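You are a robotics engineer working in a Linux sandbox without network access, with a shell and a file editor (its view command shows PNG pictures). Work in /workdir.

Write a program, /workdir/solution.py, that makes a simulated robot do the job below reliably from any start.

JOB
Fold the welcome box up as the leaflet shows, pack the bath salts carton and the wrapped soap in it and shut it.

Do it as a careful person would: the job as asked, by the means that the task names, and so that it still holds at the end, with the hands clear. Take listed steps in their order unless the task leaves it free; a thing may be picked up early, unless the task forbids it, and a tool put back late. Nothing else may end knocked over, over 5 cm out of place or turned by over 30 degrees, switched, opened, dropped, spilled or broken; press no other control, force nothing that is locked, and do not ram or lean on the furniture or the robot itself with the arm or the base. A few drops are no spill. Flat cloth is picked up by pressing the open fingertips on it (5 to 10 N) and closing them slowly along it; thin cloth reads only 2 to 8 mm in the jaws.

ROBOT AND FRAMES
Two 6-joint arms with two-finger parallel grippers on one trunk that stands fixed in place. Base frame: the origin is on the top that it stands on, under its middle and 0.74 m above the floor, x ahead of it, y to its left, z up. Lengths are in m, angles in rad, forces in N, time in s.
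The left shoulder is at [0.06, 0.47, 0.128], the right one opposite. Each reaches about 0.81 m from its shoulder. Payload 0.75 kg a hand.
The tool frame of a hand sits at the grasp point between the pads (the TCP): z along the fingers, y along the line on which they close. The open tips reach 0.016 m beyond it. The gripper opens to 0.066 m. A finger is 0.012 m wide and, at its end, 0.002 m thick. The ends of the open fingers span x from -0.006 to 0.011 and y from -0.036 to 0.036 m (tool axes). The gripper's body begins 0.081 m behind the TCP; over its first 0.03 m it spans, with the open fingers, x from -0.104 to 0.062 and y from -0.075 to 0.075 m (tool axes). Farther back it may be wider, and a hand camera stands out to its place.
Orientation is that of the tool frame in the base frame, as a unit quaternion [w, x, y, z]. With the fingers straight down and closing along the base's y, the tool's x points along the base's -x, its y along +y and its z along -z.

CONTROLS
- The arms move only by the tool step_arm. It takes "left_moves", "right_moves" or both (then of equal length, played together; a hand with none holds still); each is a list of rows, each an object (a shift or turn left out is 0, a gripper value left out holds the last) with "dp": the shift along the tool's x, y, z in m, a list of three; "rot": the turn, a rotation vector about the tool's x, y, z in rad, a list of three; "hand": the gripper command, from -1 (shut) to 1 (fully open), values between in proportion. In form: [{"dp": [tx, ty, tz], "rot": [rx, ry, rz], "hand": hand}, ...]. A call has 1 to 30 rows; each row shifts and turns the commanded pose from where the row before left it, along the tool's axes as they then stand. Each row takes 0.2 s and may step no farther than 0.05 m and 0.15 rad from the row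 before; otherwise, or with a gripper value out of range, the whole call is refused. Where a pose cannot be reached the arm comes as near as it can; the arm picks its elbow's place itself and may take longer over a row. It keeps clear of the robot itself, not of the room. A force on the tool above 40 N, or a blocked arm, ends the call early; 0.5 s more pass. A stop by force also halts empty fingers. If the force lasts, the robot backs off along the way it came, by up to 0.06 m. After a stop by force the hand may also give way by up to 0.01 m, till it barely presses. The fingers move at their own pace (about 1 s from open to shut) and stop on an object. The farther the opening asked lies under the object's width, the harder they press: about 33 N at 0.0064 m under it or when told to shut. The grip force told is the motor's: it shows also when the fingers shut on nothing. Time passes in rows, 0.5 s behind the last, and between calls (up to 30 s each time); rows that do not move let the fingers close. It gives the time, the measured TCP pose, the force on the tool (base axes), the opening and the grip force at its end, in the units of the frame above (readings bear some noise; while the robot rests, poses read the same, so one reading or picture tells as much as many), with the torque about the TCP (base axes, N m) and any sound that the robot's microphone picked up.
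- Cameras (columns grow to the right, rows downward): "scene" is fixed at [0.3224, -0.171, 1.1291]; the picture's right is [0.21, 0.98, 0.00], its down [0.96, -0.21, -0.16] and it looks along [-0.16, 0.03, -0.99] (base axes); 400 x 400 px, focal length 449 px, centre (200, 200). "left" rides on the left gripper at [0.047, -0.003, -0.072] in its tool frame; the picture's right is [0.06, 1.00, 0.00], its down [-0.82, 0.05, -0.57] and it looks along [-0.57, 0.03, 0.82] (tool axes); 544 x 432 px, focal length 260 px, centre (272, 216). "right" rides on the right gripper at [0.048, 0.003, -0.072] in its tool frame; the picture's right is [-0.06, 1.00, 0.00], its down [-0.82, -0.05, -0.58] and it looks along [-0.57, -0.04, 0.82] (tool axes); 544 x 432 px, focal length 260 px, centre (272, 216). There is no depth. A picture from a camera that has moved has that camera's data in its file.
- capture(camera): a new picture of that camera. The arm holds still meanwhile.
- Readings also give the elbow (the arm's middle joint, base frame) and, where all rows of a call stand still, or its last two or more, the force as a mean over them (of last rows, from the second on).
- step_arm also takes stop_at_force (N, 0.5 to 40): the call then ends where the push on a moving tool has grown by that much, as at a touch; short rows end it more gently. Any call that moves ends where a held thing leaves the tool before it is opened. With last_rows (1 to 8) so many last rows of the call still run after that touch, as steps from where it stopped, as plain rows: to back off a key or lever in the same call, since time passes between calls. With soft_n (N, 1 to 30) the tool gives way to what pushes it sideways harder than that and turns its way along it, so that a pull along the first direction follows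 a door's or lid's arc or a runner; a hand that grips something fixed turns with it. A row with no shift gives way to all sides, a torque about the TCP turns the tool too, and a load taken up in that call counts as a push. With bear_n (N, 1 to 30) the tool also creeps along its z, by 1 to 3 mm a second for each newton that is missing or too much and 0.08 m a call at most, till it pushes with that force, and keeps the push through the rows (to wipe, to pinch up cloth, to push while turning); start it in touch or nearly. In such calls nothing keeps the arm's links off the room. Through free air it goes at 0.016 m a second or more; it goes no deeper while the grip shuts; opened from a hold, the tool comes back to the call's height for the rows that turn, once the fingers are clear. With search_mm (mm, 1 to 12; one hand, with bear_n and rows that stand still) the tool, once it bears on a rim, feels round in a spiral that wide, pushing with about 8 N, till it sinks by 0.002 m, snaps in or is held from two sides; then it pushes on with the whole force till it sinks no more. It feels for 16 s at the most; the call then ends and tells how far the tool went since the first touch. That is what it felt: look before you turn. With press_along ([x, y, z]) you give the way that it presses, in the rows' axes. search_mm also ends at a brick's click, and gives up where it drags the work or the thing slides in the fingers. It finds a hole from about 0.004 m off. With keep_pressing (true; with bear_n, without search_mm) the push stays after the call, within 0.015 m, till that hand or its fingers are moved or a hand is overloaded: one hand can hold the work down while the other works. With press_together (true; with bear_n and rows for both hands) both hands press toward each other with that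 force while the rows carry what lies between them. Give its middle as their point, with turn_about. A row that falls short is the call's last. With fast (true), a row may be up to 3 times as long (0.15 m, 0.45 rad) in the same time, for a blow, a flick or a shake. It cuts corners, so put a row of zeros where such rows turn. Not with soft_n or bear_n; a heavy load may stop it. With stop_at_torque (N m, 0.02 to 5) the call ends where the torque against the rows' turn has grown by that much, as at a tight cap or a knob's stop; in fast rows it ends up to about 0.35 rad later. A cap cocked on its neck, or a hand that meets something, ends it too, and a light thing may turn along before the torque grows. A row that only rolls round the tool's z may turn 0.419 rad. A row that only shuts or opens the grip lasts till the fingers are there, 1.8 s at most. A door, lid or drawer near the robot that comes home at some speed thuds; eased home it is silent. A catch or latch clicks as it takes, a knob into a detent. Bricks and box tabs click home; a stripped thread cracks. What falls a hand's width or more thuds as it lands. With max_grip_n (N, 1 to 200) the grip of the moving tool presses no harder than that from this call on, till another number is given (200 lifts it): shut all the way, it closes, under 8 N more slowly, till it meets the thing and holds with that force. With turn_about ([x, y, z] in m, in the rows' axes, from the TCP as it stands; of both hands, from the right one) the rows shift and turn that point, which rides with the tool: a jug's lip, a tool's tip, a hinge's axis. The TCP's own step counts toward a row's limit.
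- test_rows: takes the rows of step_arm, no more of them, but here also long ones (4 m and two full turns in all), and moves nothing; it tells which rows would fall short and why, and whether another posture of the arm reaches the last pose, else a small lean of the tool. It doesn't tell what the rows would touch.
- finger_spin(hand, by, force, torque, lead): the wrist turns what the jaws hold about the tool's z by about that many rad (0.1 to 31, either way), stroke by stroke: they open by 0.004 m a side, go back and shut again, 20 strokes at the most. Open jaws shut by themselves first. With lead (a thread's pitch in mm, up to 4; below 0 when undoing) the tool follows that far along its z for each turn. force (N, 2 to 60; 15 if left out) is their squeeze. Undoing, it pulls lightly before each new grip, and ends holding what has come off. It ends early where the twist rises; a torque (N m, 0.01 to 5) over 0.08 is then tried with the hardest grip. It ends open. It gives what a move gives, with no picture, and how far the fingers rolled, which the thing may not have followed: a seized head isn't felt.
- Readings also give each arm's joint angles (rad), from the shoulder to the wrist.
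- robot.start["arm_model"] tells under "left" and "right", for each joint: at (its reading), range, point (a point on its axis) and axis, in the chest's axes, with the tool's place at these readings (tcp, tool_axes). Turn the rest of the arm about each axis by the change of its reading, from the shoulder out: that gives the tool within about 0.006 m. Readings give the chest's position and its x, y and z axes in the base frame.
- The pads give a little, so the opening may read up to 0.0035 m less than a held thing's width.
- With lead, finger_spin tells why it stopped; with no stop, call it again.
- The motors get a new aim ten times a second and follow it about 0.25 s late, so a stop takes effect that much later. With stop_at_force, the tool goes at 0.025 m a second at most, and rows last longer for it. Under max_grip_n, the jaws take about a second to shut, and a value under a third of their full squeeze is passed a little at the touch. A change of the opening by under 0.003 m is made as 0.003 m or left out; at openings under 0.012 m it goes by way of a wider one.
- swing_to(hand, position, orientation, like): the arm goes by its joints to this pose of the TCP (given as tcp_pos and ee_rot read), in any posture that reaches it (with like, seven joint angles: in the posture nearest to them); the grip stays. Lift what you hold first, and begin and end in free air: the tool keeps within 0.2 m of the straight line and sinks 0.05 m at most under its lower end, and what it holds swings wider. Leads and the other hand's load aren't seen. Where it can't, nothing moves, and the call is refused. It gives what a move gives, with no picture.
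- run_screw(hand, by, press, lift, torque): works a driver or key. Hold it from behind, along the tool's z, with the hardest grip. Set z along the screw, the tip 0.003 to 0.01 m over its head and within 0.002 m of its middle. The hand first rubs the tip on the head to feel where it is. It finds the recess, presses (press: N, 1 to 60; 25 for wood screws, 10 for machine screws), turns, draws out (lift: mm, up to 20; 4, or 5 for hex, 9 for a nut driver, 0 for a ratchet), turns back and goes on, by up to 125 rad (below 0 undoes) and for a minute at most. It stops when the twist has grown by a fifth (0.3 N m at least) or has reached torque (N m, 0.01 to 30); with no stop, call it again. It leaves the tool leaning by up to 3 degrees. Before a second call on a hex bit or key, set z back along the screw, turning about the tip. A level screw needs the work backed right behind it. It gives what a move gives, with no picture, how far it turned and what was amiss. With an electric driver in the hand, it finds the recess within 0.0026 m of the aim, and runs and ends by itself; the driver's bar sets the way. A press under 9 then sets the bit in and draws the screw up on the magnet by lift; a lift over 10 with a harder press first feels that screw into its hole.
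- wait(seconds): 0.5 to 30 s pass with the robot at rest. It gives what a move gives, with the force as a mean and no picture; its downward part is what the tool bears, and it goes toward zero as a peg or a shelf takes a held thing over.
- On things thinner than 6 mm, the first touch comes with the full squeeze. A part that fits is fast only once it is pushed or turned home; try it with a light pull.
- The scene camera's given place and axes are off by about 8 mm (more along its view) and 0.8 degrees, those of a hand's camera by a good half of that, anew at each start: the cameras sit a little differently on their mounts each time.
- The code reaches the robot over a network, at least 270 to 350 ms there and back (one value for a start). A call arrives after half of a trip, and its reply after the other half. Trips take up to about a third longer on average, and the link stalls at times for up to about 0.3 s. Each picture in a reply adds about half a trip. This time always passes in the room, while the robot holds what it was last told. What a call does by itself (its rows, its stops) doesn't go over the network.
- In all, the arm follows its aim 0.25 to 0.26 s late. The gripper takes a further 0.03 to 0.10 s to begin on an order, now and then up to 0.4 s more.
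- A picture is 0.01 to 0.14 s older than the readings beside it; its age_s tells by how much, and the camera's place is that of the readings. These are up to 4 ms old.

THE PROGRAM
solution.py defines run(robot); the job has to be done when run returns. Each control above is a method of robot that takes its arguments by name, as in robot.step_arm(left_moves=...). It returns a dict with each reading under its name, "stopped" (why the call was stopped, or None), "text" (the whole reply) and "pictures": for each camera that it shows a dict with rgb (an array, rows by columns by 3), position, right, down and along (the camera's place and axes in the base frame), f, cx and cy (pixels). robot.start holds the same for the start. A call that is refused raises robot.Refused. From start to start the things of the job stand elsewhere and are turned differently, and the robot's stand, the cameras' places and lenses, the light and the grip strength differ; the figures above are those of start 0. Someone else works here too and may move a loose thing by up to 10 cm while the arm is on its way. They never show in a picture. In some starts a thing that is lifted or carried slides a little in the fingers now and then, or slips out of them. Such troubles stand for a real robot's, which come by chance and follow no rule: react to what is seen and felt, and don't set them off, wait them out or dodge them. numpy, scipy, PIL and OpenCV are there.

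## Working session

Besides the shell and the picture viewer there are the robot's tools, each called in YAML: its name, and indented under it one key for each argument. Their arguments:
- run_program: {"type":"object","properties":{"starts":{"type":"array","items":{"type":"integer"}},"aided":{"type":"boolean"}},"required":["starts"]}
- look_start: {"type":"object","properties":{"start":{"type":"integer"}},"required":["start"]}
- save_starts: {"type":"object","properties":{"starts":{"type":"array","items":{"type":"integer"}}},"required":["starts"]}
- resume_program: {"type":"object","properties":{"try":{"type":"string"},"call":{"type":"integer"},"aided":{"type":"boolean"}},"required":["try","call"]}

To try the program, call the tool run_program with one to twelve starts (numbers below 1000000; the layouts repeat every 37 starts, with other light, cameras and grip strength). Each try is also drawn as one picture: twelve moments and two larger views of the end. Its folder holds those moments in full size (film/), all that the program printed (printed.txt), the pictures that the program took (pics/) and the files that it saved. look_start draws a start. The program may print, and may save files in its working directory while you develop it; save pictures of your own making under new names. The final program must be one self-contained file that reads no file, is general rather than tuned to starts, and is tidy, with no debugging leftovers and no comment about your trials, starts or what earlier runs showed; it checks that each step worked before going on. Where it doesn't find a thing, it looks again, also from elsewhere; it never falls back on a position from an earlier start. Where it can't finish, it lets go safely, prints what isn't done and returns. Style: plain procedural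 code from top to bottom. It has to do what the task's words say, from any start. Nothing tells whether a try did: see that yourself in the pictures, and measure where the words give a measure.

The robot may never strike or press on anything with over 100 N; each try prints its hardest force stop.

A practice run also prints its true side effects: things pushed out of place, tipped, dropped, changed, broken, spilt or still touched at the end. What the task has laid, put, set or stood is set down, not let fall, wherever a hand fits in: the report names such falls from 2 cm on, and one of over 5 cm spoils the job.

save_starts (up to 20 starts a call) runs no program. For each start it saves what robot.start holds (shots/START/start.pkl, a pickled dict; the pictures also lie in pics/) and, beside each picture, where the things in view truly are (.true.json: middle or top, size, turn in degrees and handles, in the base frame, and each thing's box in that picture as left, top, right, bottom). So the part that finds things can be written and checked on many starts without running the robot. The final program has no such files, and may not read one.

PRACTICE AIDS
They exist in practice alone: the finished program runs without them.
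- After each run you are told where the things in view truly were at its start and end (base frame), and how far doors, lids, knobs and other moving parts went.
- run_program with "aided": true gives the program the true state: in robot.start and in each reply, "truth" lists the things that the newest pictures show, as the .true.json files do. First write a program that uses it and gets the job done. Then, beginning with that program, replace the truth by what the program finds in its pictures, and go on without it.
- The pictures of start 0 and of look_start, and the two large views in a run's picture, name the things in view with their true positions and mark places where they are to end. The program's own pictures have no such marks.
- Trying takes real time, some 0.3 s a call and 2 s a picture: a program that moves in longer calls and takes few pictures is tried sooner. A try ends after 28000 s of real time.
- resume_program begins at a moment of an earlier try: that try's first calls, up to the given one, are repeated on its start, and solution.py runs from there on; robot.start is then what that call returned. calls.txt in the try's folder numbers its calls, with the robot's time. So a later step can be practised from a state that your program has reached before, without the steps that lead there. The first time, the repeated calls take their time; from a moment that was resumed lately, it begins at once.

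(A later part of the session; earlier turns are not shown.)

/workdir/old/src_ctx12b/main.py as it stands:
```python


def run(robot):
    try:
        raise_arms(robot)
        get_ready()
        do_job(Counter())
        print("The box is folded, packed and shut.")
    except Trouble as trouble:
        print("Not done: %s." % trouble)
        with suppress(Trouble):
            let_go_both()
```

```bash
cd /workdir && sed -n 1,480p src/steps.py
```

```text
# ---------------------------------------------------------------- handling the card
# A state is a pose of the box, taken from where it now lies, with its fold angles.
# The poses of a way are in the box's frame. Each hand works at the end of the box that is nearer to it.

HEEL = np.array([0.0085, 0, 0.016])
NARROW = 0.002
HERE = np.eye(4)
SIDE_WALL = ("outer", "rim", "inner")
EARS = ("front ear", "back ear")


def side_of(hand):
    return 1 if (hand == "left") == (world["facing"] > 0) else -1


def sided(name, hand):
    return name + ("+" if side_of(hand) > 0 else "-")


def latched(hand):
    return world["tabs"][hand] >= 2


def begun(hand):
    return world["angles"][sided("outer", hand)] > 25


def state(pose=HERE, **angles):
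    return pose, dict(world["angles"], **angles)


def sweep(start, end, step=10):
    return np.linspace(start, end, int(abs(end - start) / step) + 2)


def leaning(place, side, lean, azimuth, roll=0, point=TIP):
    """The tool standing on a place and leaning out over one end of the box."""
    out = np.array([side * cos(azimuth), sin(azimuth), 0])
    z = -out * sin(lean) - EZ * cos(lean)
    return tool_pose(place, z, rot(z * np.radians(side * roll)) @ (out * cos(lean) - EZ * sin(lean)), point)


def plan(hand, options, states, gap, box=None, things=None):
    box = world["box"] if box is None else box
    return best_way(hand, [(cost, box @ np.array(poses), label) for cost, poses, label in options],
                    [box_points(box @ pose, angles) for pose, angles in states], gap,
                    surroundings(hand) if things is None else things)


def watch(hand):
    """Bring the hand to where its camera has the box in view."""
    side, options = side_of(hand), []
    for azimuth, far in product((-30, -15, 0, 20), (0.17, 0.22, 0.28)):
        place = [side * far * cos(azimuth), far * sin(azimuth), 0.13 + far / 2]
        options.append((0.004 * abs(azimuth + 30) + far, [leaning(place, side, 25, azimuth)], None))
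    _, Q, _ = plan(hand, options, [state()], FULL_GAP, things=surroundings(hand) + [0, 0, 0, 0.02])
    try:
        travel(hand, REST[hand] if Q is None else Q[0])
    except Trouble:
        rest(hand)


def look(worked=()):
    """Measure the box's place and folds; those just worked on may have come to any angle."""
    for hand in HANDS:
        if not arms[hand]["at work"]:
            watch(hand)
    fixed = {sided(name, hand) for hand in HANDS for name in SIDE_WALL + EARS if latched(hand)}
    world["angles"].update(dict.fromkeys(fixed, 90.0))
    doubts = {name: 100 if name in worked else 15 for name, angle in world["angles"].items()
              if name not in fixed and (angle or name in worked)}
    views, expected = take_views(), world["angles"]
    for attempt in range(4):
        if attempt == 2:
            views, world["angles"] = views[:2] + overview(), expected
            seek_box(views)
        fit_box(views, dict.fromkeys(doubts, 100) if attempt == 3 else doubts)
        if agreement(views) > (0.53, 0.42, 0.5, 0.33)[attempt]:
            return views
    raise Trouble("the box is not in sight")


def approach(hand, options, states, gap):
    """Bring the hand to the start of the best way and see that the box is still there; gives the way's label."""
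    _, Q, label = plan(hand, options, states, gap)
    if Q is None:
        raise NoRoom("no room for the %s hand" % hand)
    travel(hand, Q[0], gap)
    if not arms[other(hand)]["at work"] and agreement([take_view(other(hand)), take_view("scene")]) < 0.25:
        raise Trouble("the box is no longer where it was")
    arms[hand]["at work"] = True
    return label


def follow(hand, poses, step=0.015):
    move(hand, [world["box"] @ T for T in poses], step)


def work_card(hand, way):
    """Follow poses, each with its opening, while the card slides between the fingers."""
    for T, gap in way:
        for attempt in range(3):
            try:
                move(hand, [world["box"] @ T], 0.008, None if gap == arms[hand]["gap"] else gap)
                break
            except Trouble as trouble:
                if "left the tool" not in str(trouble) or attempt == 2:
                    raise


def pinches(panel, spots, states):
    """Ways to lead a panel through states, pinched at one of the spots (cost, x, y, heading) on the flat blank."""
    frames = [pose @ panel_frames(angles)[panel] for pose, angles in states]
    middle = 2 * CARD if panel.startswith("outer") else CARD / 2
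    options = []
    for cost, x, y, heading in spots:
        z = np.array([cos(heading), sin(heading), 0])
        for flip in (1, -1):
            grasp = tool_pose([x, y, middle], z, flip * np.cross(EZ, z))
            poses = [F @ grasp for F in frames]
            options.append((cost, [drawn_back(poses[0], 0.05), *poses, drawn_back(poses[-1], 0.05)], grasp))
    return options


def pinch(hand, panel, spots, states, gap=0.04):
    arms[hand]["holds"] = panel, approach(hand, pinches(panel, spots, states), states[:1] + states, gap)
    lead(hand, states[:1])
    shut, least = (0.0025, 0.0042) if panel.startswith("outer") else (0, 0.0004)
    set_gap(hand, shut)
    if felt_gap(hand) < least:
        raise Trouble("the %s hand missed the card" % hand)


def holding(hand, states):
    panel, grasp = arms[hand]["holds"]
    return [pose @ panel_frames(angles)[panel] @ grasp for pose, angles in states]


def lead(hand, states):
    follow(hand, holding(hand, states))
    world["angles"] = dict(states[-1][1])


def let_set(seconds=2):
    """Give an overbent crease time to take its set."""
    act("wait", seconds=seconds)


def let_go(hand):
    """Ease off, open and draw back; a stop on the way is no reason to stay."""
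    arm = arms[hand]
    for _ in range(3):
        if not arm["at work"]:
            return
        with suppress(Trouble):
            if arm["push"].any():
                move(hand, [shifted(aim(hand), z=0 if "holds" in arm else 0.004)], 0.002, push=np.zeros(3))
            if arm.pop("holds", None):
                set_gap(hand, max(arm["gap"], 0.032))
            move(hand, [drawn_back(aim(hand), 0.055)], 0.02)
            arm["at work"] = False
    if arm["at work"]:
        raise Trouble("the %s hand cannot get clear" % hand)


def let_go_both():
    for hand in sorted(HANDS, key=lambda hand: arms[hand]["push"].any()):
        let_go(hand)


def presses(hand, spots, azimuths, leans=(20, 30, 39)):
    """Ways to put the fingertips on flat card; fingers that lean farther can catch in it."""
    side = side_of(hand)
    return [(0.05 * k, [shifted(T, z=0.05), T], T) for k, (x, y) in enumerate(spots) for azimuth in azimuths for lean in leans
            for roll in (0, 75) for T in [leaning([side * x, y, CARD], side, lean, azimuth, roll, HEEL)]]


def hold_down(hand, states, leans=(30, 20)):
    """Pin the box to the table by this hand's side wall: press on it while it lies flat, pinch it once it stands."""
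    side = side_of(hand)
    if latched(hand):
        spots = [(0.1 * k, side * (0.113 + lean / 7500), -lean / 1200, 90 + side * (90 - lean)) for k, lean in enumerate(leans)]
        pinch(hand, sided("outer", hand), spots, states, 0.032)
        bear(hand, 7)
    elif begun(hand):
        raise NoRoom("the %s hand has nothing to hold the box by" % hand)
    else:
        T = approach(hand, presses(hand, [(0.125, 0), (0.165, -0.02)], (0, -25)), states, NARROW)
        press_on(hand, world["box"] @ T, 8)


# ---------------------------------------------------------------- the front and back walls

def station():
    """Where the box is made up: midway between the arms, with room for the lid behind it."""
    ahead = world["clutter"][abs(world["clutter"][:, 1]) < 0.25, 0].min(initial=1.0)
    return on_table(0.26 if world["facing"] else np.clip(ahead - 0.17, 0.177, 0.19), 0, world["facing"] - np.pi / 2)


def away_from(goal, distance, turn):
    offset = inv(goal) @ world["box"]
    return np.linalg.norm(offset[:2, 3]) > distance or abs(yaw_of(offset)) > np.radians(turn)


def card_room(poses, angles, all_lifted=False):
    """The card's room to the robot's feet, under which it passes unless lifted, and to the clutter, at poses (x, y, yaw)."""
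    points = box_points(HERE, angles)
    points = points[points[:, 2] < 0.06][::3]
    feet, clutter = from_map(world["room"], placed(poses, points)).transpose(2, 0, 1)
    return np.c_[feet[:, (points[:, 2] > 0.003) | all_lifted].min(1), clutter.min(1)]


def front_spots(hand, leans=range(-20, 50, 10)):
    side = side_of(hand)
    return [(0.003 * abs(lean), side * 0.045, -0.093, 90 + side * lean) for lean in leans]


def overhang(box, hand):
    return -inland(apply(box, [side_of(hand) * 0.045, -0.093, 0]))


def rising():
    return [state(front=angle) for angle in (20, 40, 65, 90, 115)]


def edge_place():
    """A hand and a place at the table's edge, to which the blank can slide, where that hand can raise the front wall."""
    best, states = (-np.inf, None, None), rising()
    for hand in HANDS:
        out = (overhang(world["box"], hand) - 0.036) * np.cos(world["facing"])
        shifts = [(out, y) for y in sorted(np.arange(-0.15, 0.16, 0.015), key=abs)]
        for shift in [(0, 0)] + shifts if abs(out) < 0.014 else shifts:
            box, cost = shifted(world["box"], *shift), 0.3 * any(shift) + 2 * abs(shift[1])
            way_in = card_room(np.linspace(flat_pose(box), [station()[0, 3], *flat_pose(box)[1:]], 12), states[3][1])
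            room = min(way_in[:, 0].min() / 0.02, way_in[0, 1] / 0.02, 1)
            if room > 0.2 and room - cost > best[0]:
                ease, _, _ = plan(hand, pinches("front", front_spots(hand, range(-20, 70, 10)), states), states[:1] + states,
                                  FULL_GAP, box, scenery())
                best = max(best, (min(ease, room) - cost, hand, box), key=lambda way: way[0])
    if best[1] is None:
        raise Trouble("no place to take hold of the front wall")
    return best[1:]


def slide(goal):
    """Draw the flat blank along the table under two shut fingertips."""
    shift = (inv(world["box"]) @ goal)[:3, 3] * 1.1
    ways = {hand: [] for hand in HANDS}
    for hand, off in product(HANDS, (0, -35, 35, -70, 70)):
        azimuth = np.degrees(np.arctan2(shift[1], side_of(hand) * shift[0])) + off
        for cost, poses, T in presses(hand, [(0.04, 0.035), (0.04, 0.15)], (azimuth, azimuth + 180), [35])[::2]:
            ways[hand].append((cost + 0.005 * abs(off), poses + [shifted(T, *shift), shifted(poses[0], *shift)], T))
    hand = max(HANDS, key=lambda hand: plan(hand, ways[hand], [state()], NARROW, things=scenery())[0])
    rest(other(hand))
    press_on(hand, world["box"] @ approach(hand, ways[hand], [state()], NARROW), 13)
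    move(hand, [shifted(aim(hand), *world["box"][:3, :3] @ shift)], 0.012)
    world["box"] = goal


def raise_front():
    """Slide the front wall out over the table's edge; once it is there, pinch it and bend it up."""
    hand, goal = edge_place()
    if clear_way([world["box"], goal]):
        return
    if away_from(goal, 0.001, 1):
        return slide(goal)
    rest(other(hand))
    pinch(hand, "front", front_spots(hand, range(-20, 70, 10)), rising(), FULL_GAP)
    lead(hand, [state(front=angle) for angle in [*sweep(20, 115, 6), *sweep(110, 65, 6)]])


def tipping():
    """The floor tipped up and over the back wall, which stays on the table."""
    return [state(turn_about(PANELS["back"]["pivot"], EX, -np.radians(angle)), back=angle,
                  front=np.interp(angle, (100, 140), (90, 120)) - angle) for angle in range(0, 141, 5)]


def back_presses(hand):
    return presses(hand, [(0.06, 0.104), (0.06, 0.125)], (0, 10, 20, 30, 45, 60))


def tipping_ease(box, hand):
    """How freely this hand could tip the floor there while the other holds the back wall down."""
    states, things = [state()] + tipping()[::4], scenery()
    ease, Q, _ = plan(hand, pinches("front", front_spots(hand), states), states[:1] + states, 0.035, box, things)
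    if Q is None:
        return ease
    things = np.concatenate([things] + [arm_balls(hand, q, 0) for q in Q[2:8]])
    return min(ease, plan(other(hand), back_presses(other(hand)), states[1:7:5], NARROW, box, things)[0])


def route_to(goal):
    """The arc to a place (x, y, yaw) that leaves the box most room, or None where there is too little."""
    straight, angles = np.linspace(flat_pose(world["box"]), goal, 13), state(front=85)[1]
    bulge = sin(np.linspace(0, 180, 13))[:, None]

    def score(bends):
        room = card_room((straight + bulge * bends[:, None]).reshape(-1, 3), angles).reshape(len(bends), -1)
        return -np.exp(-room / 0.005).mean(1) - np.linalg.norm(bends * [1, 1, 0.1], axis=1)

    route = straight + bulge * search(score, (0, 0, 0), (0.08, 0.08, 0.6), (0.02, 0.02, 0.15), 3)[0]
    room = card_room(route, angles).min(1)
    return [on_table(*pose) for pose in route] if room.min() > min(room[0], 0) - 0.003 else None


def tipping_place():
    """A hand and a place, here or as near as can be, with room to tip the floor over."""
    here = flat_pose(world["box"])
    places = np.r_[[here], flat_pose(station()) + np.mgrid[-0.2:0.2:0.01, -0.2:0.2:0.01, -0.63:0.64:0.07].reshape(3, -1).T]
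    room = np.concatenate([card_room(part, state(front=90)[1], True).min(1) for part in np.array_split(places, 30)])
    merit = 15 * np.minimum(room, 0.016) - np.linalg.norm((places - here) * [1, 1, 0.1], axis=1)
    merit[0] += 0.03
    merit[(room < 0.002) | (inland(places) < 0)] = -np.inf
    best = (-np.inf, None, None)
    while merit.max() > -np.inf and best[0] < 0.5:
        place, staying = places[merit.argmax()], merit.argmax() == 0
        box, route = on_table(*place), route_to(place)
        if route:
            best = max(best, *[(tipping_ease(box, hand) + 0.35 * staying, hand, box) for hand in HANDS], key=lambda way: way[0])
        judged = 0.005 if staying else 0.02 if route else 0.04
        merit[np.linalg.norm((places - place) * [1, 1, 0.2], axis=1) < judged] = -np.inf
    if best[1] is None:
        raise NoRoom("no room to fold the back wall")
    return best[1:]


def carry(goal):
    """Pinch the front wall and slide the box to a place, or as far toward it as one hand can."""
    box, upright, route = world["box"], max(world["angles"]["front"], 85), route_to(flat_pose(goal))
    if not route:
        raise NoRoom("no room to move the box")
    if clear_way(route):
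        return

    def way(count):
        poses = inv(box) @ np.array(route[:count])
        return [state()] + [state(pose, front=upright) for pose in poses] + [state(poses[-1])]

    def merit(choice):
        hand, count = choice
        some = way(count)[::2]
        return 0.22 * count + plan(hand, pinches("front", front_spots(hand), some), some[:1] + some, 0.035, things=scenery())[0]

    hand, count = max(product(HANDS, (13, 9, 5)), key=merit)
    rest(other(hand))
    pinch(hand, "front", front_spots(hand), way(count)[::2], 0.035)
    lead(hand, way(count))
    world["box"] = route[count - 1]


def steer(hand, goal):
    """Shift the pinched box until it is seen at a place close by."""
    for _ in range(3):
        if away_from(goal, 0.003, 1):
            move(hand, [goal @ inv(world["box"]) @ aim(hand)], 0.005)
            world["box"] = goal
            look()
    if away_from(goal, 0.008, 3):
        raise Trouble("the box does not follow the %s hand" % hand)


def fold_back():
    """Crease the back wall by tipping the floor over it, at a place with room for that."""
    hand, goal = tipping_place()
    if away_from(goal, 0.03, 8):
        return carry(goal)
    if clear_way([world["box"], goal]):
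        return
    holder, states, there = other(hand), tipping(), inv(world["box"]) @ goal
    rest(holder)
    pinch(hand, "front", front_spots(hand), [state()] + [(there @ pose, angles) for pose, angles in states[::4]], 0.035)
    lead(hand, [state(front=angle) for angle in sweep(world["angles"]["front"], 90, 6)])
    steer(hand, goal)
    swept = [arm_balls(hand, inverse(hand, world["box"] @ T), 0) for T in holding(hand, states[:21:4])]
    _, Q, T = plan(holder, back_presses(holder), states[:21:20], NARROW, things=np.concatenate([surroundings(holder)] + swept))
    if Q is None:
        raise NoRoom("no room to hold the back wall down")
    travel(holder, Q[0], NARROW)
    arms[holder]["at work"] = True
    press_on(holder, world["box"] @ T, 8)
    lead(hand, states[:21])
    bear(hand, 6)
    move(holder, [drawn_back(aim(holder), 0.05)], push=np.zeros(3))
    let_go(holder)
    rest(holder)
    lead(hand, states[21:])
    let_set()
    push_down(hand, 0)  # a floor that is pushed down on its way back shoves the box along
    lead(hand, [(shifted(pose, z=0.004 * (angles["back"] > 60)), angles) for pose, angles in states[::-1]])
    world["angles"].update(back=62, lid=5)
    lead(hand, [state(front=angle) for angle in [*sweep(90, 120, 6), *sweep(114, 62, 6)]])


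def pushing(panel, side, angles, first, last, face=-1):
    """The way of shut fingertips that push a panel round its crease, from a first to a last touch (x, y, lean, azimuth)."""
    way = []
    for angle, (x, y, lean, azimuth) in zip(angles, np.linspace(first, last, len(angles))):
        F = panel_frames(state(**{panel: angle})[1])[panel]
        T = leaning(apply(F, [side * x, y, CARD * (face > 0)]), side, lean, azimuth)
        T = shifted(T, *face * F[:3, 2] * (abs(F[:3, 2] @ T[:3, :2]) @ [0.0085, 0.003]))
        way.append(shifted(T, z=max(0.013 - apply(T, TIP)[2], 0)))
    return way


def push_over(hand, panel, bend, touches, behind=0.0, farther=()):
    """Push a panel well past square, and farther until it resists, so that it springs back to about square."""
    side, now = side_of(hand), world["angles"][panel]
    angles, options = sweep(now - 24, bend, 8), []
    for k, (first, last) in enumerate(touches):
        way = pushing(panel, side, angles, first, last)
        back = [T for T, angle in zip(way, angles) if angle > 64][::-1]
        way.insert(0, shifted(way[0], y=behind))
        options.append((0.03 * k, [drawn_back(way[0], 0.05)] + way, (way, back, last)))
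    way, back, last = approach(hand, options, [state(**{panel: max(angle, now)}) for angle in [now, now, *angles]], NARROW)
    follow(hand, way, 0.025)
    free = felt_force(hand)[2]
    for T in pushing(panel, side, farther, last, last):
        if felt_force(hand)[2] - free < 9:
            follow(hand, [T])
    let_set(3)
    follow(hand, back, 0.025)
    world["angles"][panel] = 88
    let_go(hand)


def square_front(hand):
    touches = [((x, -0.102, *first), (x, -0.102, *last)) for x in (0.035, 0.055)
               for first in ((45, -50), (45, -30), (36, -60)) for last in ((30, -10), (22, -10))]
    hold_down(other(hand), [state(), state(front=150)])
    push_over(hand, "front", 144, touches, farther=range(146, 165, 2))
    world["angles"].update({sided("front ear", each): -9 for each in HANDS})


def straighten_front(hand):
    states = [state(front=angle) for angle in sweep(world["angles"]["front"], 88, 6)]
    hold_down(other(hand), states)
    pinch(hand, "front", front_spots(hand), states, 0.035)
    lead(hand, states)


def fold_front_ear(hand):
    side, ear = side_of(hand), sided("front ear", hand)
    wall, now = world["angles"]["front"], world["angles"][ear]
    over = [state(front=np.interp(angle, (now, now + 35), (wall, 82)), **{ear: angle}) for angle in sweep(now, 150)]
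    back = [state(front=np.interp(angle, (88, 150), (88.5, 82)), **{ear: angle}) for angle in sweep(140, 88)]
    hold_down(other(hand), [state()])
    spots = [(0.01 * abs(lean), side * 0.12, -0.083, 90 + side * lean) for lean in range(-10, 30, 10)]
    pinch(hand, ear, spots, over + back, 0.035)
    lead(hand, over)
    let_set()
    lead(hand, back)
    let_go(hand)


def fold_back_ear(hand):
    touches = [((0.123, 0.088, *first), (0.123, 0.076, *last))
               for first in ((45, 0), (38, 10), (54, -10), (36, -5), (34, -15)) for last in ((45, -20), (45, -45), (26, -35))]
    hold_down(other(hand), [state()])
    push_over(hand, sided("back ear", hand), 150, touches, behind=0.022)


# ---------------------------------------------------------------- the side walls

# The inner fingertip's way under the flat side wall (or astride a half-folded one), over the ears and down inside:
# distance from the box's middle (mm), height (mm), lean (degrees), opening (mm).
# It lifts the wall under its outer panel and passes close over its top, so that the creases give from the floor upward,
# and it rises at the end, which lifts the tabs over the floor.
FROM_FLAT = [(235, 50, 45, 2), (215, 14, 45, 2), (142, 12, 45, 2), (137, 31, 45, 2), (126, 49, 45, 2), (114, 63, 42, 2),
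             (102, 73, 38, 2), (88, 76, 36, 2), (79, 74, 34, 2), (73, 70, 32, 2), (59, 79, 20, 40), (54, 76, 21, 66),
             (47, 69, 22, 62)]
FROM_HALF = [(117, 109, 35, 62), (88, 68, 35, 62), (70, 68, 30, 58), (55, 66, 24, 56)]
INSIDE = [(41, 58, 13, 58), (40, 45, 12, 53), (44, 31, 8, 46), (56, 20, 2, 33), (67, 16, -3, 23), (73, 17, -3, 16),
          (78, 20, -2, 10), (81, 22, 0, 4.5)]


def side_pose(side, tilt, out, height, lean=0, gap=0, y=-13):
    place = np.array([side * (out + cos(lean) * gap / 2), y, height - sin(lean) * gap / 2]) / 1000
    return tool_pose(place, [-side * sin(lean), tilt, -cos(lean)], EY)
```

```bash
cd /workdir && sed -n 480,950p src/steps.py; cat src/main.py
```

```text
    return tool_pose(place, [-side * sin(lean), tilt, -cos(lean)], EY)


def rolls(hand):
    """The box rolled onto its other end, so that a fingertip can slip under this hand's side wall."""
    side = side_of(hand)
    return [turn_about(np.array([-side * 0.0857, 0, 0]), -side * EY, np.radians(angle)) for angle in (0, 5, 10, 15)]


def hold_back_wall(hand):
    """Stand the back wall up by its ear and bear down on that."""
    side, ear, angles = side_of(hand), sided("back ear", hand), world["angles"]
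    up = [state(back=angle, **{ear: np.interp(angle, (angles["back"], 92), (angles[ear], 90))})
          for angle in sweep(angles["back"], 94.5, 6)]
    pinch(hand, ear, [(0.01 * abs(lean - 40), side * 0.115, 0.085, -90 - side * lean) for lean in range(30, 50, 5)],
          up + [(pose, up[-1][1]) for pose in rolls(other(hand))], 0.035)
    lead(hand, up)
    bear(hand, 7)


def square_back_wall(hand):
    """See how far the back wall has given way in the hand's grip, and stand it up again."""
    look()
    ear, _ = arms[hand]["holds"]
    arms[hand]["holds"] = ear, inv(world["box"] @ panel_frames(world["angles"])[ear]) @ aim(hand)
    lead(hand, [state(back=angle) for angle in sweep(world["angles"]["back"], 93, 4)])


def lean_lid_back(hand):
    """Bend the lid back, so that its wings are out of the side walls' way."""
    now, options = world["angles"]["lid"], []
    angles = sweep(now + 14, -36)
    for k, touch in enumerate(product([0.03], [0.205], (40, 30, 52), (-45, -60, -30))):
        way = pushing("lid", side_of(hand), angles, touch, touch, 1)
        options.append((0.03 * k, [drawn_back(way[0], 0.05)] + way, way))
    way = approach(hand, options, [state(lid=min(angle, now)) for angle in [now, *angles]], NARROW)
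    follow(hand, way)
    let_set()
    follow(hand, way[:1:-1])
    world["angles"]["lid"] = -16
    let_go(hand)


def press_till_click(hand, most):
    for more in np.arange(3, most + 1, 3) - arms[hand]["push"][2]:
        if not latched(hand) and felt_force(hand)[2] < 24:
            push_down(hand, more)


def press_tabs_home(hand):
    """Press on the rim of a side wall that stays shut but has not clicked."""
    T = side_pose(side_of(hand), 0.2, 83.3, 59, y=0)
    world["pressed"] = True
    if not latched(other(hand)):
        hold_back_wall(other(hand))
    approach(hand, [(0, [drawn_back(T, 0.04), T], None)], [state()], 0)
    press_on(hand, world["box"] @ T, 10)
    press_till_click(hand, 21)
    world["tabs"][hand] += 0.7  # tabs that stay silent under three such presses are home already


def fold_side(hand):
    """Stand a side wall up, roll it in over the ears and lock its tabs in the floor."""
    side, holder = side_of(hand), other(hand)
    world.update(locking=hand, pressed=False)
    if latched(holder):
        hold_down(holder, [state(pose) for pose in rolls(hand)], (11, 20))
    else:
        hold_back_wall(holder)
    if world["angles"]["lid"] + world["angles"]["back"] > 83:
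        lean_lid_back(hand)
    if not latched(holder):
        square_back_wall(holder)
    flat = not begun(hand)
    rows, options = (FROM_FLAT if flat else FROM_HALF) + INSIDE, []
    for k, (tilt, roll) in enumerate(((0.2, 0), (-0.1, 1.2), (0.02, 1.1), (-0.2, 1.3))):
        way = [(side_pose(side, np.interp(lean, (18, 33), (0.2, tilt)), out, height, lean, gap)
                @ turn_about(TIP, side * EZ, np.interp(out, (90, 145), (0, roll))), gap / 1000)
               for out, height, lean, gap in rows]
        options.append((0.05 * k, [T for T, _ in way], way))
    way = approach(hand, options, [state()], rows[0][3] / 1000)
    if flat:
        lead(holder, [state(pose) for pose in rolls(hand)])
        follow(hand, [T for T, _ in way[1:3]])
        lead(holder, [state(pose) for pose in rolls(hand)[::-1]])
    work_card(hand, way[3 if flat else 1:-len(INSIDE)])
    if not latched(holder):
        push_down(holder, 0)  # a back wall that leans in would be in the rim's way
        lead(holder, [state(back=91)])
    work_card(hand, way[-len(INSIDE):])
    if felt_gap(hand) > 0.009:
        set_gap(hand, FULL_GAP)
        raise Trouble("the side wall did not close")
    world["angles"].update({sided(name, hand): 90.0 for name in SIDE_WALL})
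    if not latched(holder):
        let_go(holder)
    follow(hand, [side_pose(side, 0.2, 83.3, 8)], 0.002)
    press_till_click(hand, 12)
    move(hand, [true_pose(hand)], push=np.zeros(3))
    set_gap(hand, 0.04 if latched(hand) else FULL_GAP)
    move(hand, [drawn_back(aim(hand), 0.02)])
    let_go(hand)


# ---------------------------------------------------------------- the carton and the soap

SEATS = {SALTS: (-0.03, 0.004), SOAP: (0.032, 0.004)}
OVER_WALL = 0.078
TOP_FACE = np.array([(x, y, 0.5) for x in np.linspace(-0.5, 0.5, 9) for y in np.linspace(-0.5, 0.5, 6)])


def packed(name, slack=0.0):
    """Whether an item lies in the box, clear of where the wings and the tuck flap go."""
    if name not in world["items"]:
        return False
    corners = apply(inv(world["box"]) @ world["items"][name], block_corners(item_block(name)))
    return (abs(corners[:, :2] - [0, 0.005]) - slack < [0.07, 0.055]).all()


def find_item(name):
    if not any(note_item(views, name) for views in look_round()):
        raise Trouble("the %s is not in sight" % name)


def lifted(pose, height):
    """Higher up, and a little away from the lid."""
    return shifted(pose, *world["box"][:3, :3] @ [0, -0.1 * height, height])


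def routes_to(name, goals):
    """Free routes (cost, poses) for an item to any of the goals (cost, pose), the lower the better."""
    start, routes = world["items"][name], []
    things = np.r_[scenery(), item_balls(name), balls(box_points(world["box"], world["angles"]))]
    side = np.sign((inv(world["box"]) @ start)[0, 3])

    def room(poses):
        return min(block_distance(pose, item_block(name), things) for pose in poses)

    for (cost, goal), turn, low in product(goals, (0, np.pi), (0.032, OVER_WALL)):
        end = goal @ frame(rz(turn))
        above = lifted(end, OVER_WALL)
        ways = [(0, [lifted(end, low)])]
        for far, forward_by in ((0.18, 0.02), (0.26, 0.02), (0.2, 0.05)):
            beside = shifted(end, *world["box"][:3, :3] @ [side * far, -forward_by, 0])
            ways.append((far / 3, [shifted(beside, z=low), shifted(beside, z=OVER_WALL), above]))
        for extra, stops in ways:
            way = lines([shifted(start, z=low)] + stops, 0.025)
            if room(way) > min(0.01, room([start, above]) - 0.005):
                routes.append((cost + extra + 3 * low + 0.002 * len(way), [start, *way, end]))
    return routes


def carries(name, routes):
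    """Ways to take an item by its long sides and carry it along one of the routes."""
    options = []
    for cost, route in routes:
        poses = np.array([shifted(route[0], z=0.07), *route, lifted(route[-1], OVER_WALL)])
        for lean, flip in product((0, -5, 5, -12, 12, -20, 20), (1, -1)):
            grasp = tool_pose([-0.006 * np.sign(lean), 0, 0.005 - ITEMS[name][2] / 2], [sin(lean), 0, -cos(lean)], flip * EX)
            options.append((cost + 0.004 * abs(lean), poses @ grasp, (grasp, route)))
    return options


def gripping(hand):
    return link["reply"][hand + "_grasp_force"] > 4


def room_beside(name, points):
    """How far points round an item, in its own frame, are from the other item."""
    places = balls(apply(world["items"][name], points))
    others = {each: pose for each, pose in world["items"].items() if each != name}
    return min((block_distance(pose, item_block(each), places) for each, pose in others.items()), default=1.0)


def huddled(name):
    """Whether an item lies on the table on or against the other one."""
    return room_beside(name, TOP_FACE * ITEMS[name]) < 0.016 and not packed(name, 0.03)


def grip_shift(name):
    """From the item's middle to where the fingers pass the other item, or else stay above it."""
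    def room(along):
        return min(room_beside(name, [(along + x, y, 0) for x in (-0.01, 0.01) for y in (-0.036, -0.025, 0.025, 0.036)]), 0.008)

    along = max((0, -0.012, 0.012, -0.022, 0.022), key=lambda along: room(along) - 0.15 * abs(along))
    return along, 0, 0.016 * (room(along) < -0.002)


def reach_for(name, goals):
    """Bring a hand over an item that it can carry to a goal; gives the hand, the grasp and the route."""
    size, card = ITEMS[name], box_points(HERE, world["angles"])
    lid = balls(apply(world["box"], card[card[:, 2] > 0.062] * [1.2, 1, 1]))
    for _ in range(2):
        start, options = world["items"][name], carries(name, routes_to(name, goals))
        rest_both()
        ways = {hand: best_way(hand, options, [apply(world["box"], card)], size[1], np.r_[surroundings(hand, name), lid])
                for hand in HANDS}
        hand = max(HANDS, key=lambda hand: ways[hand][0])
        _, Q, label = ways[hand]
        if Q is None:
            raise NoRoom("no room to pick up the %s" % name)
        travel(hand, Q[0])
        views = [take_view(hand), take_view("scene")]
        seen, fit = find_block(views, name, size, start, 0.03)
        if fit < 0.3:
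            arms[hand]["balked"].append(Q[0])
            break
        world["items"][name] = seen
        for each in set(world["items"]) - {name}:
            note_item(views, each)
            if share(views[:1], each, apply(seen, TOP_FACE * size * [0.85, 0.85, 1])).mean() > 0.05:
                raise Trouble("the %s lies under the %s" % (name, each))
        if abs(yaw_of(inv(start) @ seen)) < 0.25:
            return hand, *label
    del world["items"][name]
    raise Trouble("the %s is not seen where it was" % name)


def put(name, goals):
    """Pick an item up, carry it low, and set it down at one of the goals."""
    (hand, grasp, route), size = reach_for(name, goals), ITEMS[name]
    grasp = shifted(grasp, *grip_shift(name))
    seen = world["items"].pop(name)
    arms[hand]["at work"] = True
    move(hand, [shifted(seen, z=0.05) @ grasp, shifted(seen, z=0.036) @ grasp])
    if feel_down(hand, 10, 0.0028, 7):
        raise Trouble("the %s hand came down on something at the %s" % (hand, name))
    move(hand, [seen @ grasp])
    set_gap(hand, size[1] - 0.005)
    if not gripping(hand) or felt_gap(hand) > size[1] + 0.006:
        set_gap(hand, FULL_GAP)
        raise Trouble("the %s hand missed the %s" % (hand, name))
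    try:
        move(hand, [pose @ grasp for pose in route[1:-1] + [shifted(route[-1], z=0.01)]], 0.026)
    except Trouble:
        if gripping(hand):
            reached = np.argmin([np.linalg.norm(pose @ grasp - aim(hand)) for pose in route])
            move(hand, [pose @ grasp for pose in route[reached::-1]])
            set_gap(hand, FULL_GAP)
        raise
    with suppress(Trouble):
        move(hand, [route[-1] @ grasp], 0.003)
    set_gap(hand, size[1] + 0.006)
    move(hand, [lifted(route[-1], OVER_WALL) @ grasp])
    arms[hand]["at work"] = False
    world["items"][name] = shifted(on_table(*flat_pose(route[-1])), z=size[2] / 2)


def set_aside(name, near, kept_clear):
    """Lay an item down within easy reach, close to a pose and away from the given balls."""
    places = plane(near[:2, 3], 0.36, 0.03).reshape(-1, 3) + EZ * ITEMS[name][2] / 2
    things = np.r_[scenery(), item_balls(name), kept_clear]
    reach = cdist(places[:, :2], [SHOULDER[hand][:2] for hand in HANDS]).min(1)
    free = (cdist(places, things[:, :3]) - things[:, 3]).min(1) > 0.075
    free &= (inland(places) > 0.08) & (abs(reach - 0.33) < 0.12) & (abs(places[:, 1]) < 0.42)
    goals = [(np.linalg.norm(place - near[:3, 3]), frame(near[:3, :3], place)) for place in places[free]]
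    put(name, sorted(goals, key=lambda goal: goal[0])[:12:3])


def part_items(name):
    set_aside(name, world["items"][name], balls(box_points(world["box"], world["angles"]) * [1, 1, 0]))


def clear_way(poses):
    """Set aside an item that lies where the card goes along these poses or on to the station; tells if there was one."""
    if all(map(latched, HANDS)):
        return False
    blank = box_points(HERE, dict(world["angles"], front=0))[::3] * [1.15, 1, 0]
    swept = balls(np.concatenate([apply(pose, blank) for pose in lines(poses + [station()], 0.03)]))
    for name, pose in world["items"].items():
        if block_distance(pose, item_block(name), swept) < 0.012:
            set_aside(name, pose, swept[::2])
            return True
    return False


def free_item(name):
    """Make room round an item that the box hems in: lean the lid back, or move the box away and fetch the item out."""
    hand = HANDS[int(world["items"][name][1, 3] < 0)]
    if world["angles"]["lid"] + world["angles"]["back"] > 81:
        hold_down(other(hand), [state()])
        lean_lid_back(hand)
    elif not away_from(station(), 0.05, 15):
        carry(station() @ frame(p=(-0.1 * side_of(hand), 0, 0)))
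    else:
        set_aside(name, station() @ on_table(0.22 * side_of(hand), 0, np.pi / 2), balls(box_points(station(), world["angles"])))
        carry(station())


def pack(name):
    """Lay an item at a free end of the box: the far one first, so that the second need not pass over it."""
    (x, y), start = SEATS[name], world["items"][name]
    z = CARD + ITEMS[name][2] / 2 + 0.002
    seats = [world["box"] @ frame(ry(-np.sign(at) * 0.08) @ rz(np.pi / 2), (at, y, z)) for at in (x, -x)]
    seats.sort(key=lambda seat: -np.linalg.norm((seat - start)[:2, 3]))
    try:
        put(name, [(0, max(seats, key=lambda seat: min(block_distance(seat, item_block(name), item_balls(name)), 0.008)))])
    except NoRoom:
        if packed(name, 0.03):
            raise
        free_item(name)


# ---------------------------------------------------------------- the lid

def lid_down():
    return world["angles"]["lid"] + world["angles"]["back"] > 176


def fold_wing(hand):
    side, wing, angles = side_of(hand), sided("wing", hand), world["angles"]
    over = [state(lid=np.interp(angle, (20, 90), (angles["lid"], -8)), tuck=angles["tuck"] - 35 * (angle > 115),
                  **{wing: angle}) for angle in sweep(angles[wing], 135)]
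    back = [state(lid=-8, **{wing: angle}) for angle in sweep(125, 80)]
    hold_down(other(hand), [state()])
    spots = [(0.01 * abs(lean - 30), side * 0.11, 0.192, -90 - side * lean) for lean in range(10, 50, 10)]
    pinch(hand, wing, spots, over + back[2:])
    lead(hand, over)
    let_set()
    lead(hand, back)
    let_go(hand)


def fold_tuck(hand):
    side, angles = side_of(hand), world["angles"]
    over = [state(tuck=angle, lid=np.interp(angle, (60, 123), (angles["lid"], -29))) for angle in sweep(angles["tuck"], 123)]
    back = [state(tuck=angle, lid=np.interp(angle, (75, 123), (-3, -29))) for angle in sweep(115, 75)]
    hold_down(other(hand), [state()])
    spots = [(0.01 * abs(lean - 40), side * 0.015, 0.257, -90 - side * lean) for lean in range(30, 55, 5)]
    pinch(hand, "tuck", spots, over + back)
    lead(hand, over)
    let_set()
    lead(hand, back)
    let_go(hand)


def squeeze_wing(hand):
    """Squeeze a wing flat onto the lid from the side, so that it stays turned in past square."""
    side, wing, options = side_of(hand), sided("wing", hand), []
    lid = panel_frames(world["angles"])["lid"]
    for lean in (15, 25, 35):
        for flip in (1, -1):
            way = []
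            for angle in sweep(world["angles"][wing] - 12, 169, 14):
                behind = np.interp(angle, (100, 150), (0.014, 0))
                gap = 0.032 * sin(angle) + CARD + behind
                place = [side * (0.0775 + 0.032 * cos(angle)), 0.174, gap / 2 - behind]
                way.append((lid @ tool_pose(place, [-side * cos(lean), -sin(lean), 0], flip * EY), gap))
            options.append((0.01 * abs(lean - 25), [drawn_back(way[0][0], 0.04)] + [T for T, _ in way], way))
    hold_down(other(hand), [state()])
    way = approach(hand, options, [state()], 0.05)
    work_card(hand, way)
    let_set()
    work_card(hand, way[-2:0:-1])
    world["angles"][wing] = 99
    let_go(hand)


def closing(side, flip, tilt):
    """The open hand's way that brings the lid over, turns the tuck flap in behind the front wall and presses both home."""
    def astride(behind, before):
        z = np.cross(unit(behind - before), EX) * cos(tilt) - side * EX * sin(tilt)
        return tool_pose((behind + before) / 2, z, flip * EX), np.linalg.norm(behind - before)

    def spot(panel, y, lid, tuck):
        return apply(panel_frames(state(lid=lid, tuck=tuck)[1])[panel], [0, y, 0])

    tuck = world["angles"]["tuck"]
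    over = [(lid, tuck) for lid in sweep(min(world["angles"]["lid"] - 4, 45), 52, 14)]
    tucking = [(52, tuck), (52, 90), (55, 112), (62, 114), (67, 112), (71, 104)]
    home = [(74, 98), (80, 95), (85, 92), (88, 90), (90, 90), (91.5, 90)]
    span = FULL_GAP * np.array([0, cos(8), -sin(8)])
    way = [astride(tip, tip - span) for tip in [spot("lid", 0.2086, *each) for each in over]]
    way += [astride(spot("lid", 0.1926, *each), spot("tuck", 0.2526, *each)) for each in tucking]
    way += [astride(tip, tip - 0.05 * EY) for tip in [spot("lid", 0.1976, *each) for each in home]]
    return way, [state(lid=lid, tuck=tuck) for lid, tuck in over[:1] + over + tucking + home]


def shut_lid(hand):
    side, holder, options = side_of(hand), other(hand), []
    rims = [(0.01 * abs(lean - 45), [drawn_back(T, 0.05), T], T) for lean in (38, 45, 52) for flip in (1, -1)
            for T in [tool_pose([-side * 0.084, -0.01, 0.0585], [side * sin(lean), 0, -cos(lean)], flip * EY)]]
    press_on(holder, world["box"] @ approach(holder, rims, [state()], 0), 7)
    for flip in (1, -1):
        for tilt in (8, 16, 24):
            way, states = closing(side, flip, tilt)
            options.append((0.005 * tilt, [drawn_back(way[0][0], 0.06)] + [T for T, _ in way], way))
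    work_card(hand, approach(hand, options, states, FULL_GAP))
    let_set()
    world["angles"].update(dict.fromkeys(("lid", "tuck", "wing+", "wing-"), 90.0))
    let_go(hand)


# ---------------------------------------------------------------- the job

def next_step(tries):
    """The first thing that is not yet as the leaflet shows it: its name, what it changes, its step and argument."""
    angles = world["angles"]

    def short(fold, good, enough):
        return angles[fold] < (good if tries[fold] < 2 else enough)

    def in_turn(name, right_first=False):
        return HANDS[(tries[name] + right_first) % 2]

    tray = all(map(latched, HANDS))
    if tray and lid_down():
        return None
    for name in ITEMS:
        if name not in world["items"] and (tray or tries[name + " found"] < 2):
            return name + " found", [], find_item, name
    if any(map(huddled, world["items"])) and tries["items apart"] < 6:
        return "items apart", list(ITEMS), part_items, (SOAP, SALTS)[tries["items apart"] % 2]
    for name in ITEMS:
        if tray and not packed(name, 0.006 * (tries[name + " packed"] - 1)):
            return name + " packed", [name], pack, name
    ears_flat = max(angles[sided(ear, hand)] for ear in EARS for hand in HANDS) < 30
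    if angles["front"] < 30 and ears_flat:
        return "front wall up", ["front"], raise_front
    if angles["back"] < 50 and ears_flat:
        return "back wall up", ["front", "back"], fold_back
    if away_from(station(), *((0.008, 3) if world.get("cramped") else (0.025, 8))) and angles["lid"] < 30:
        return "box between the arms", [], carry, station()
    if short("front", 82, 60) and ears_flat:
        return "front", ["front"], square_front, in_turn("front", world["box"][1, 3] < -0.008)
    for hand in HANDS:
        for ear, step in zip(EARS, (fold_front_ear, fold_back_ear)):
            if short(sided(ear, hand), 72, 62) and all(latched(each) or not begun(each) for each in HANDS):
                return sided(ear, hand), [sided(ear, hand)], step, hand
    askew = abs(angles["front"] - 88) > 3 and not any(map(latched, HANDS))
    if askew and tries["front square"] < 2 + tries[sided("side wall", "left")]:
        return "front square", ["front"], straighten_front, next(filter(begun, HANDS), in_turn("front square"))
    for hand in HANDS:
        folds = [sided(name, hand) for name in SIDE_WALL]
        if not latched(hand):
            standing = angles[folds[0]] > 83 and not world.get("pressed")
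            return sided("side wall", hand), folds, press_tabs_home if standing else fold_side, hand
    for hand in HANDS:
        if angles[sided("wing", hand)] < 55:
            return sided("wing crease", hand), [sided("wing", hand), "lid"], fold_wing, hand
    if short("tuck", 55, 40):
        return "tuck", ["tuck", "lid"], fold_tuck, in_turn("tuck")
    for hand in HANDS:
        if short(sided("wing", hand), 89, 84) or not tries[sided("wing", hand)]:
            return sided("wing", hand), [sided("wing", hand), "lid"], squeeze_wing, hand
    return "lid shut", ["lid"], shut_lid, in_turn("lid shut")


def do_job(tries):
    while step := next_step(tries):
        name, changed, action, *arguments = step
        tries[name] += 1
        if tries[name] > (14 if name.endswith("wall up") else 7):
            raise Trouble("the step '%s' keeps failing" % name)
        aboard = {item: inv(world["box"]) @ pose for item, pose in world["items"].items()
                  if tries[item + " packed"] and packed(item, 0.03) and item not in changed}
        try:
            world["cramped"] = False
            action(*arguments)
        except Trouble as trouble:
            print("%s: %s" % (name, trouble))
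            world["cramped"] = isinstance(trouble, NoRoom)
        let_go_both()
        views = look(changed)
        for item in list(world["items"]):
            if item in aboard:
                world["items"][item] = world["box"] @ aboard[item]
            if not note_item(views, item) and item in changed:
                del world["items"][item]


def undone():
    tray = all(map(latched, HANDS))
    parts = [("folding the box up", tray)] + [("packing the " + name, tray and packed(name, 0.03)) for name in ITEMS]
    return [part for part, done in parts + [("shutting the box", tray and lid_down())] if not done]


def run(robot):
    try:
        raise_arms(robot)
        get_ready()
        do_job(Counter())
    except (Trouble, robot.Refused) as trouble:
        print("Giving up: %s." % trouble)
    for clear_off in (let_go_both, rest_both):
        with suppress(Trouble, robot.Refused):
            clear_off()
    print("Not done: %s." % ", ".join(undone()) if undone() else "The box is folded, packed and shut.")
```

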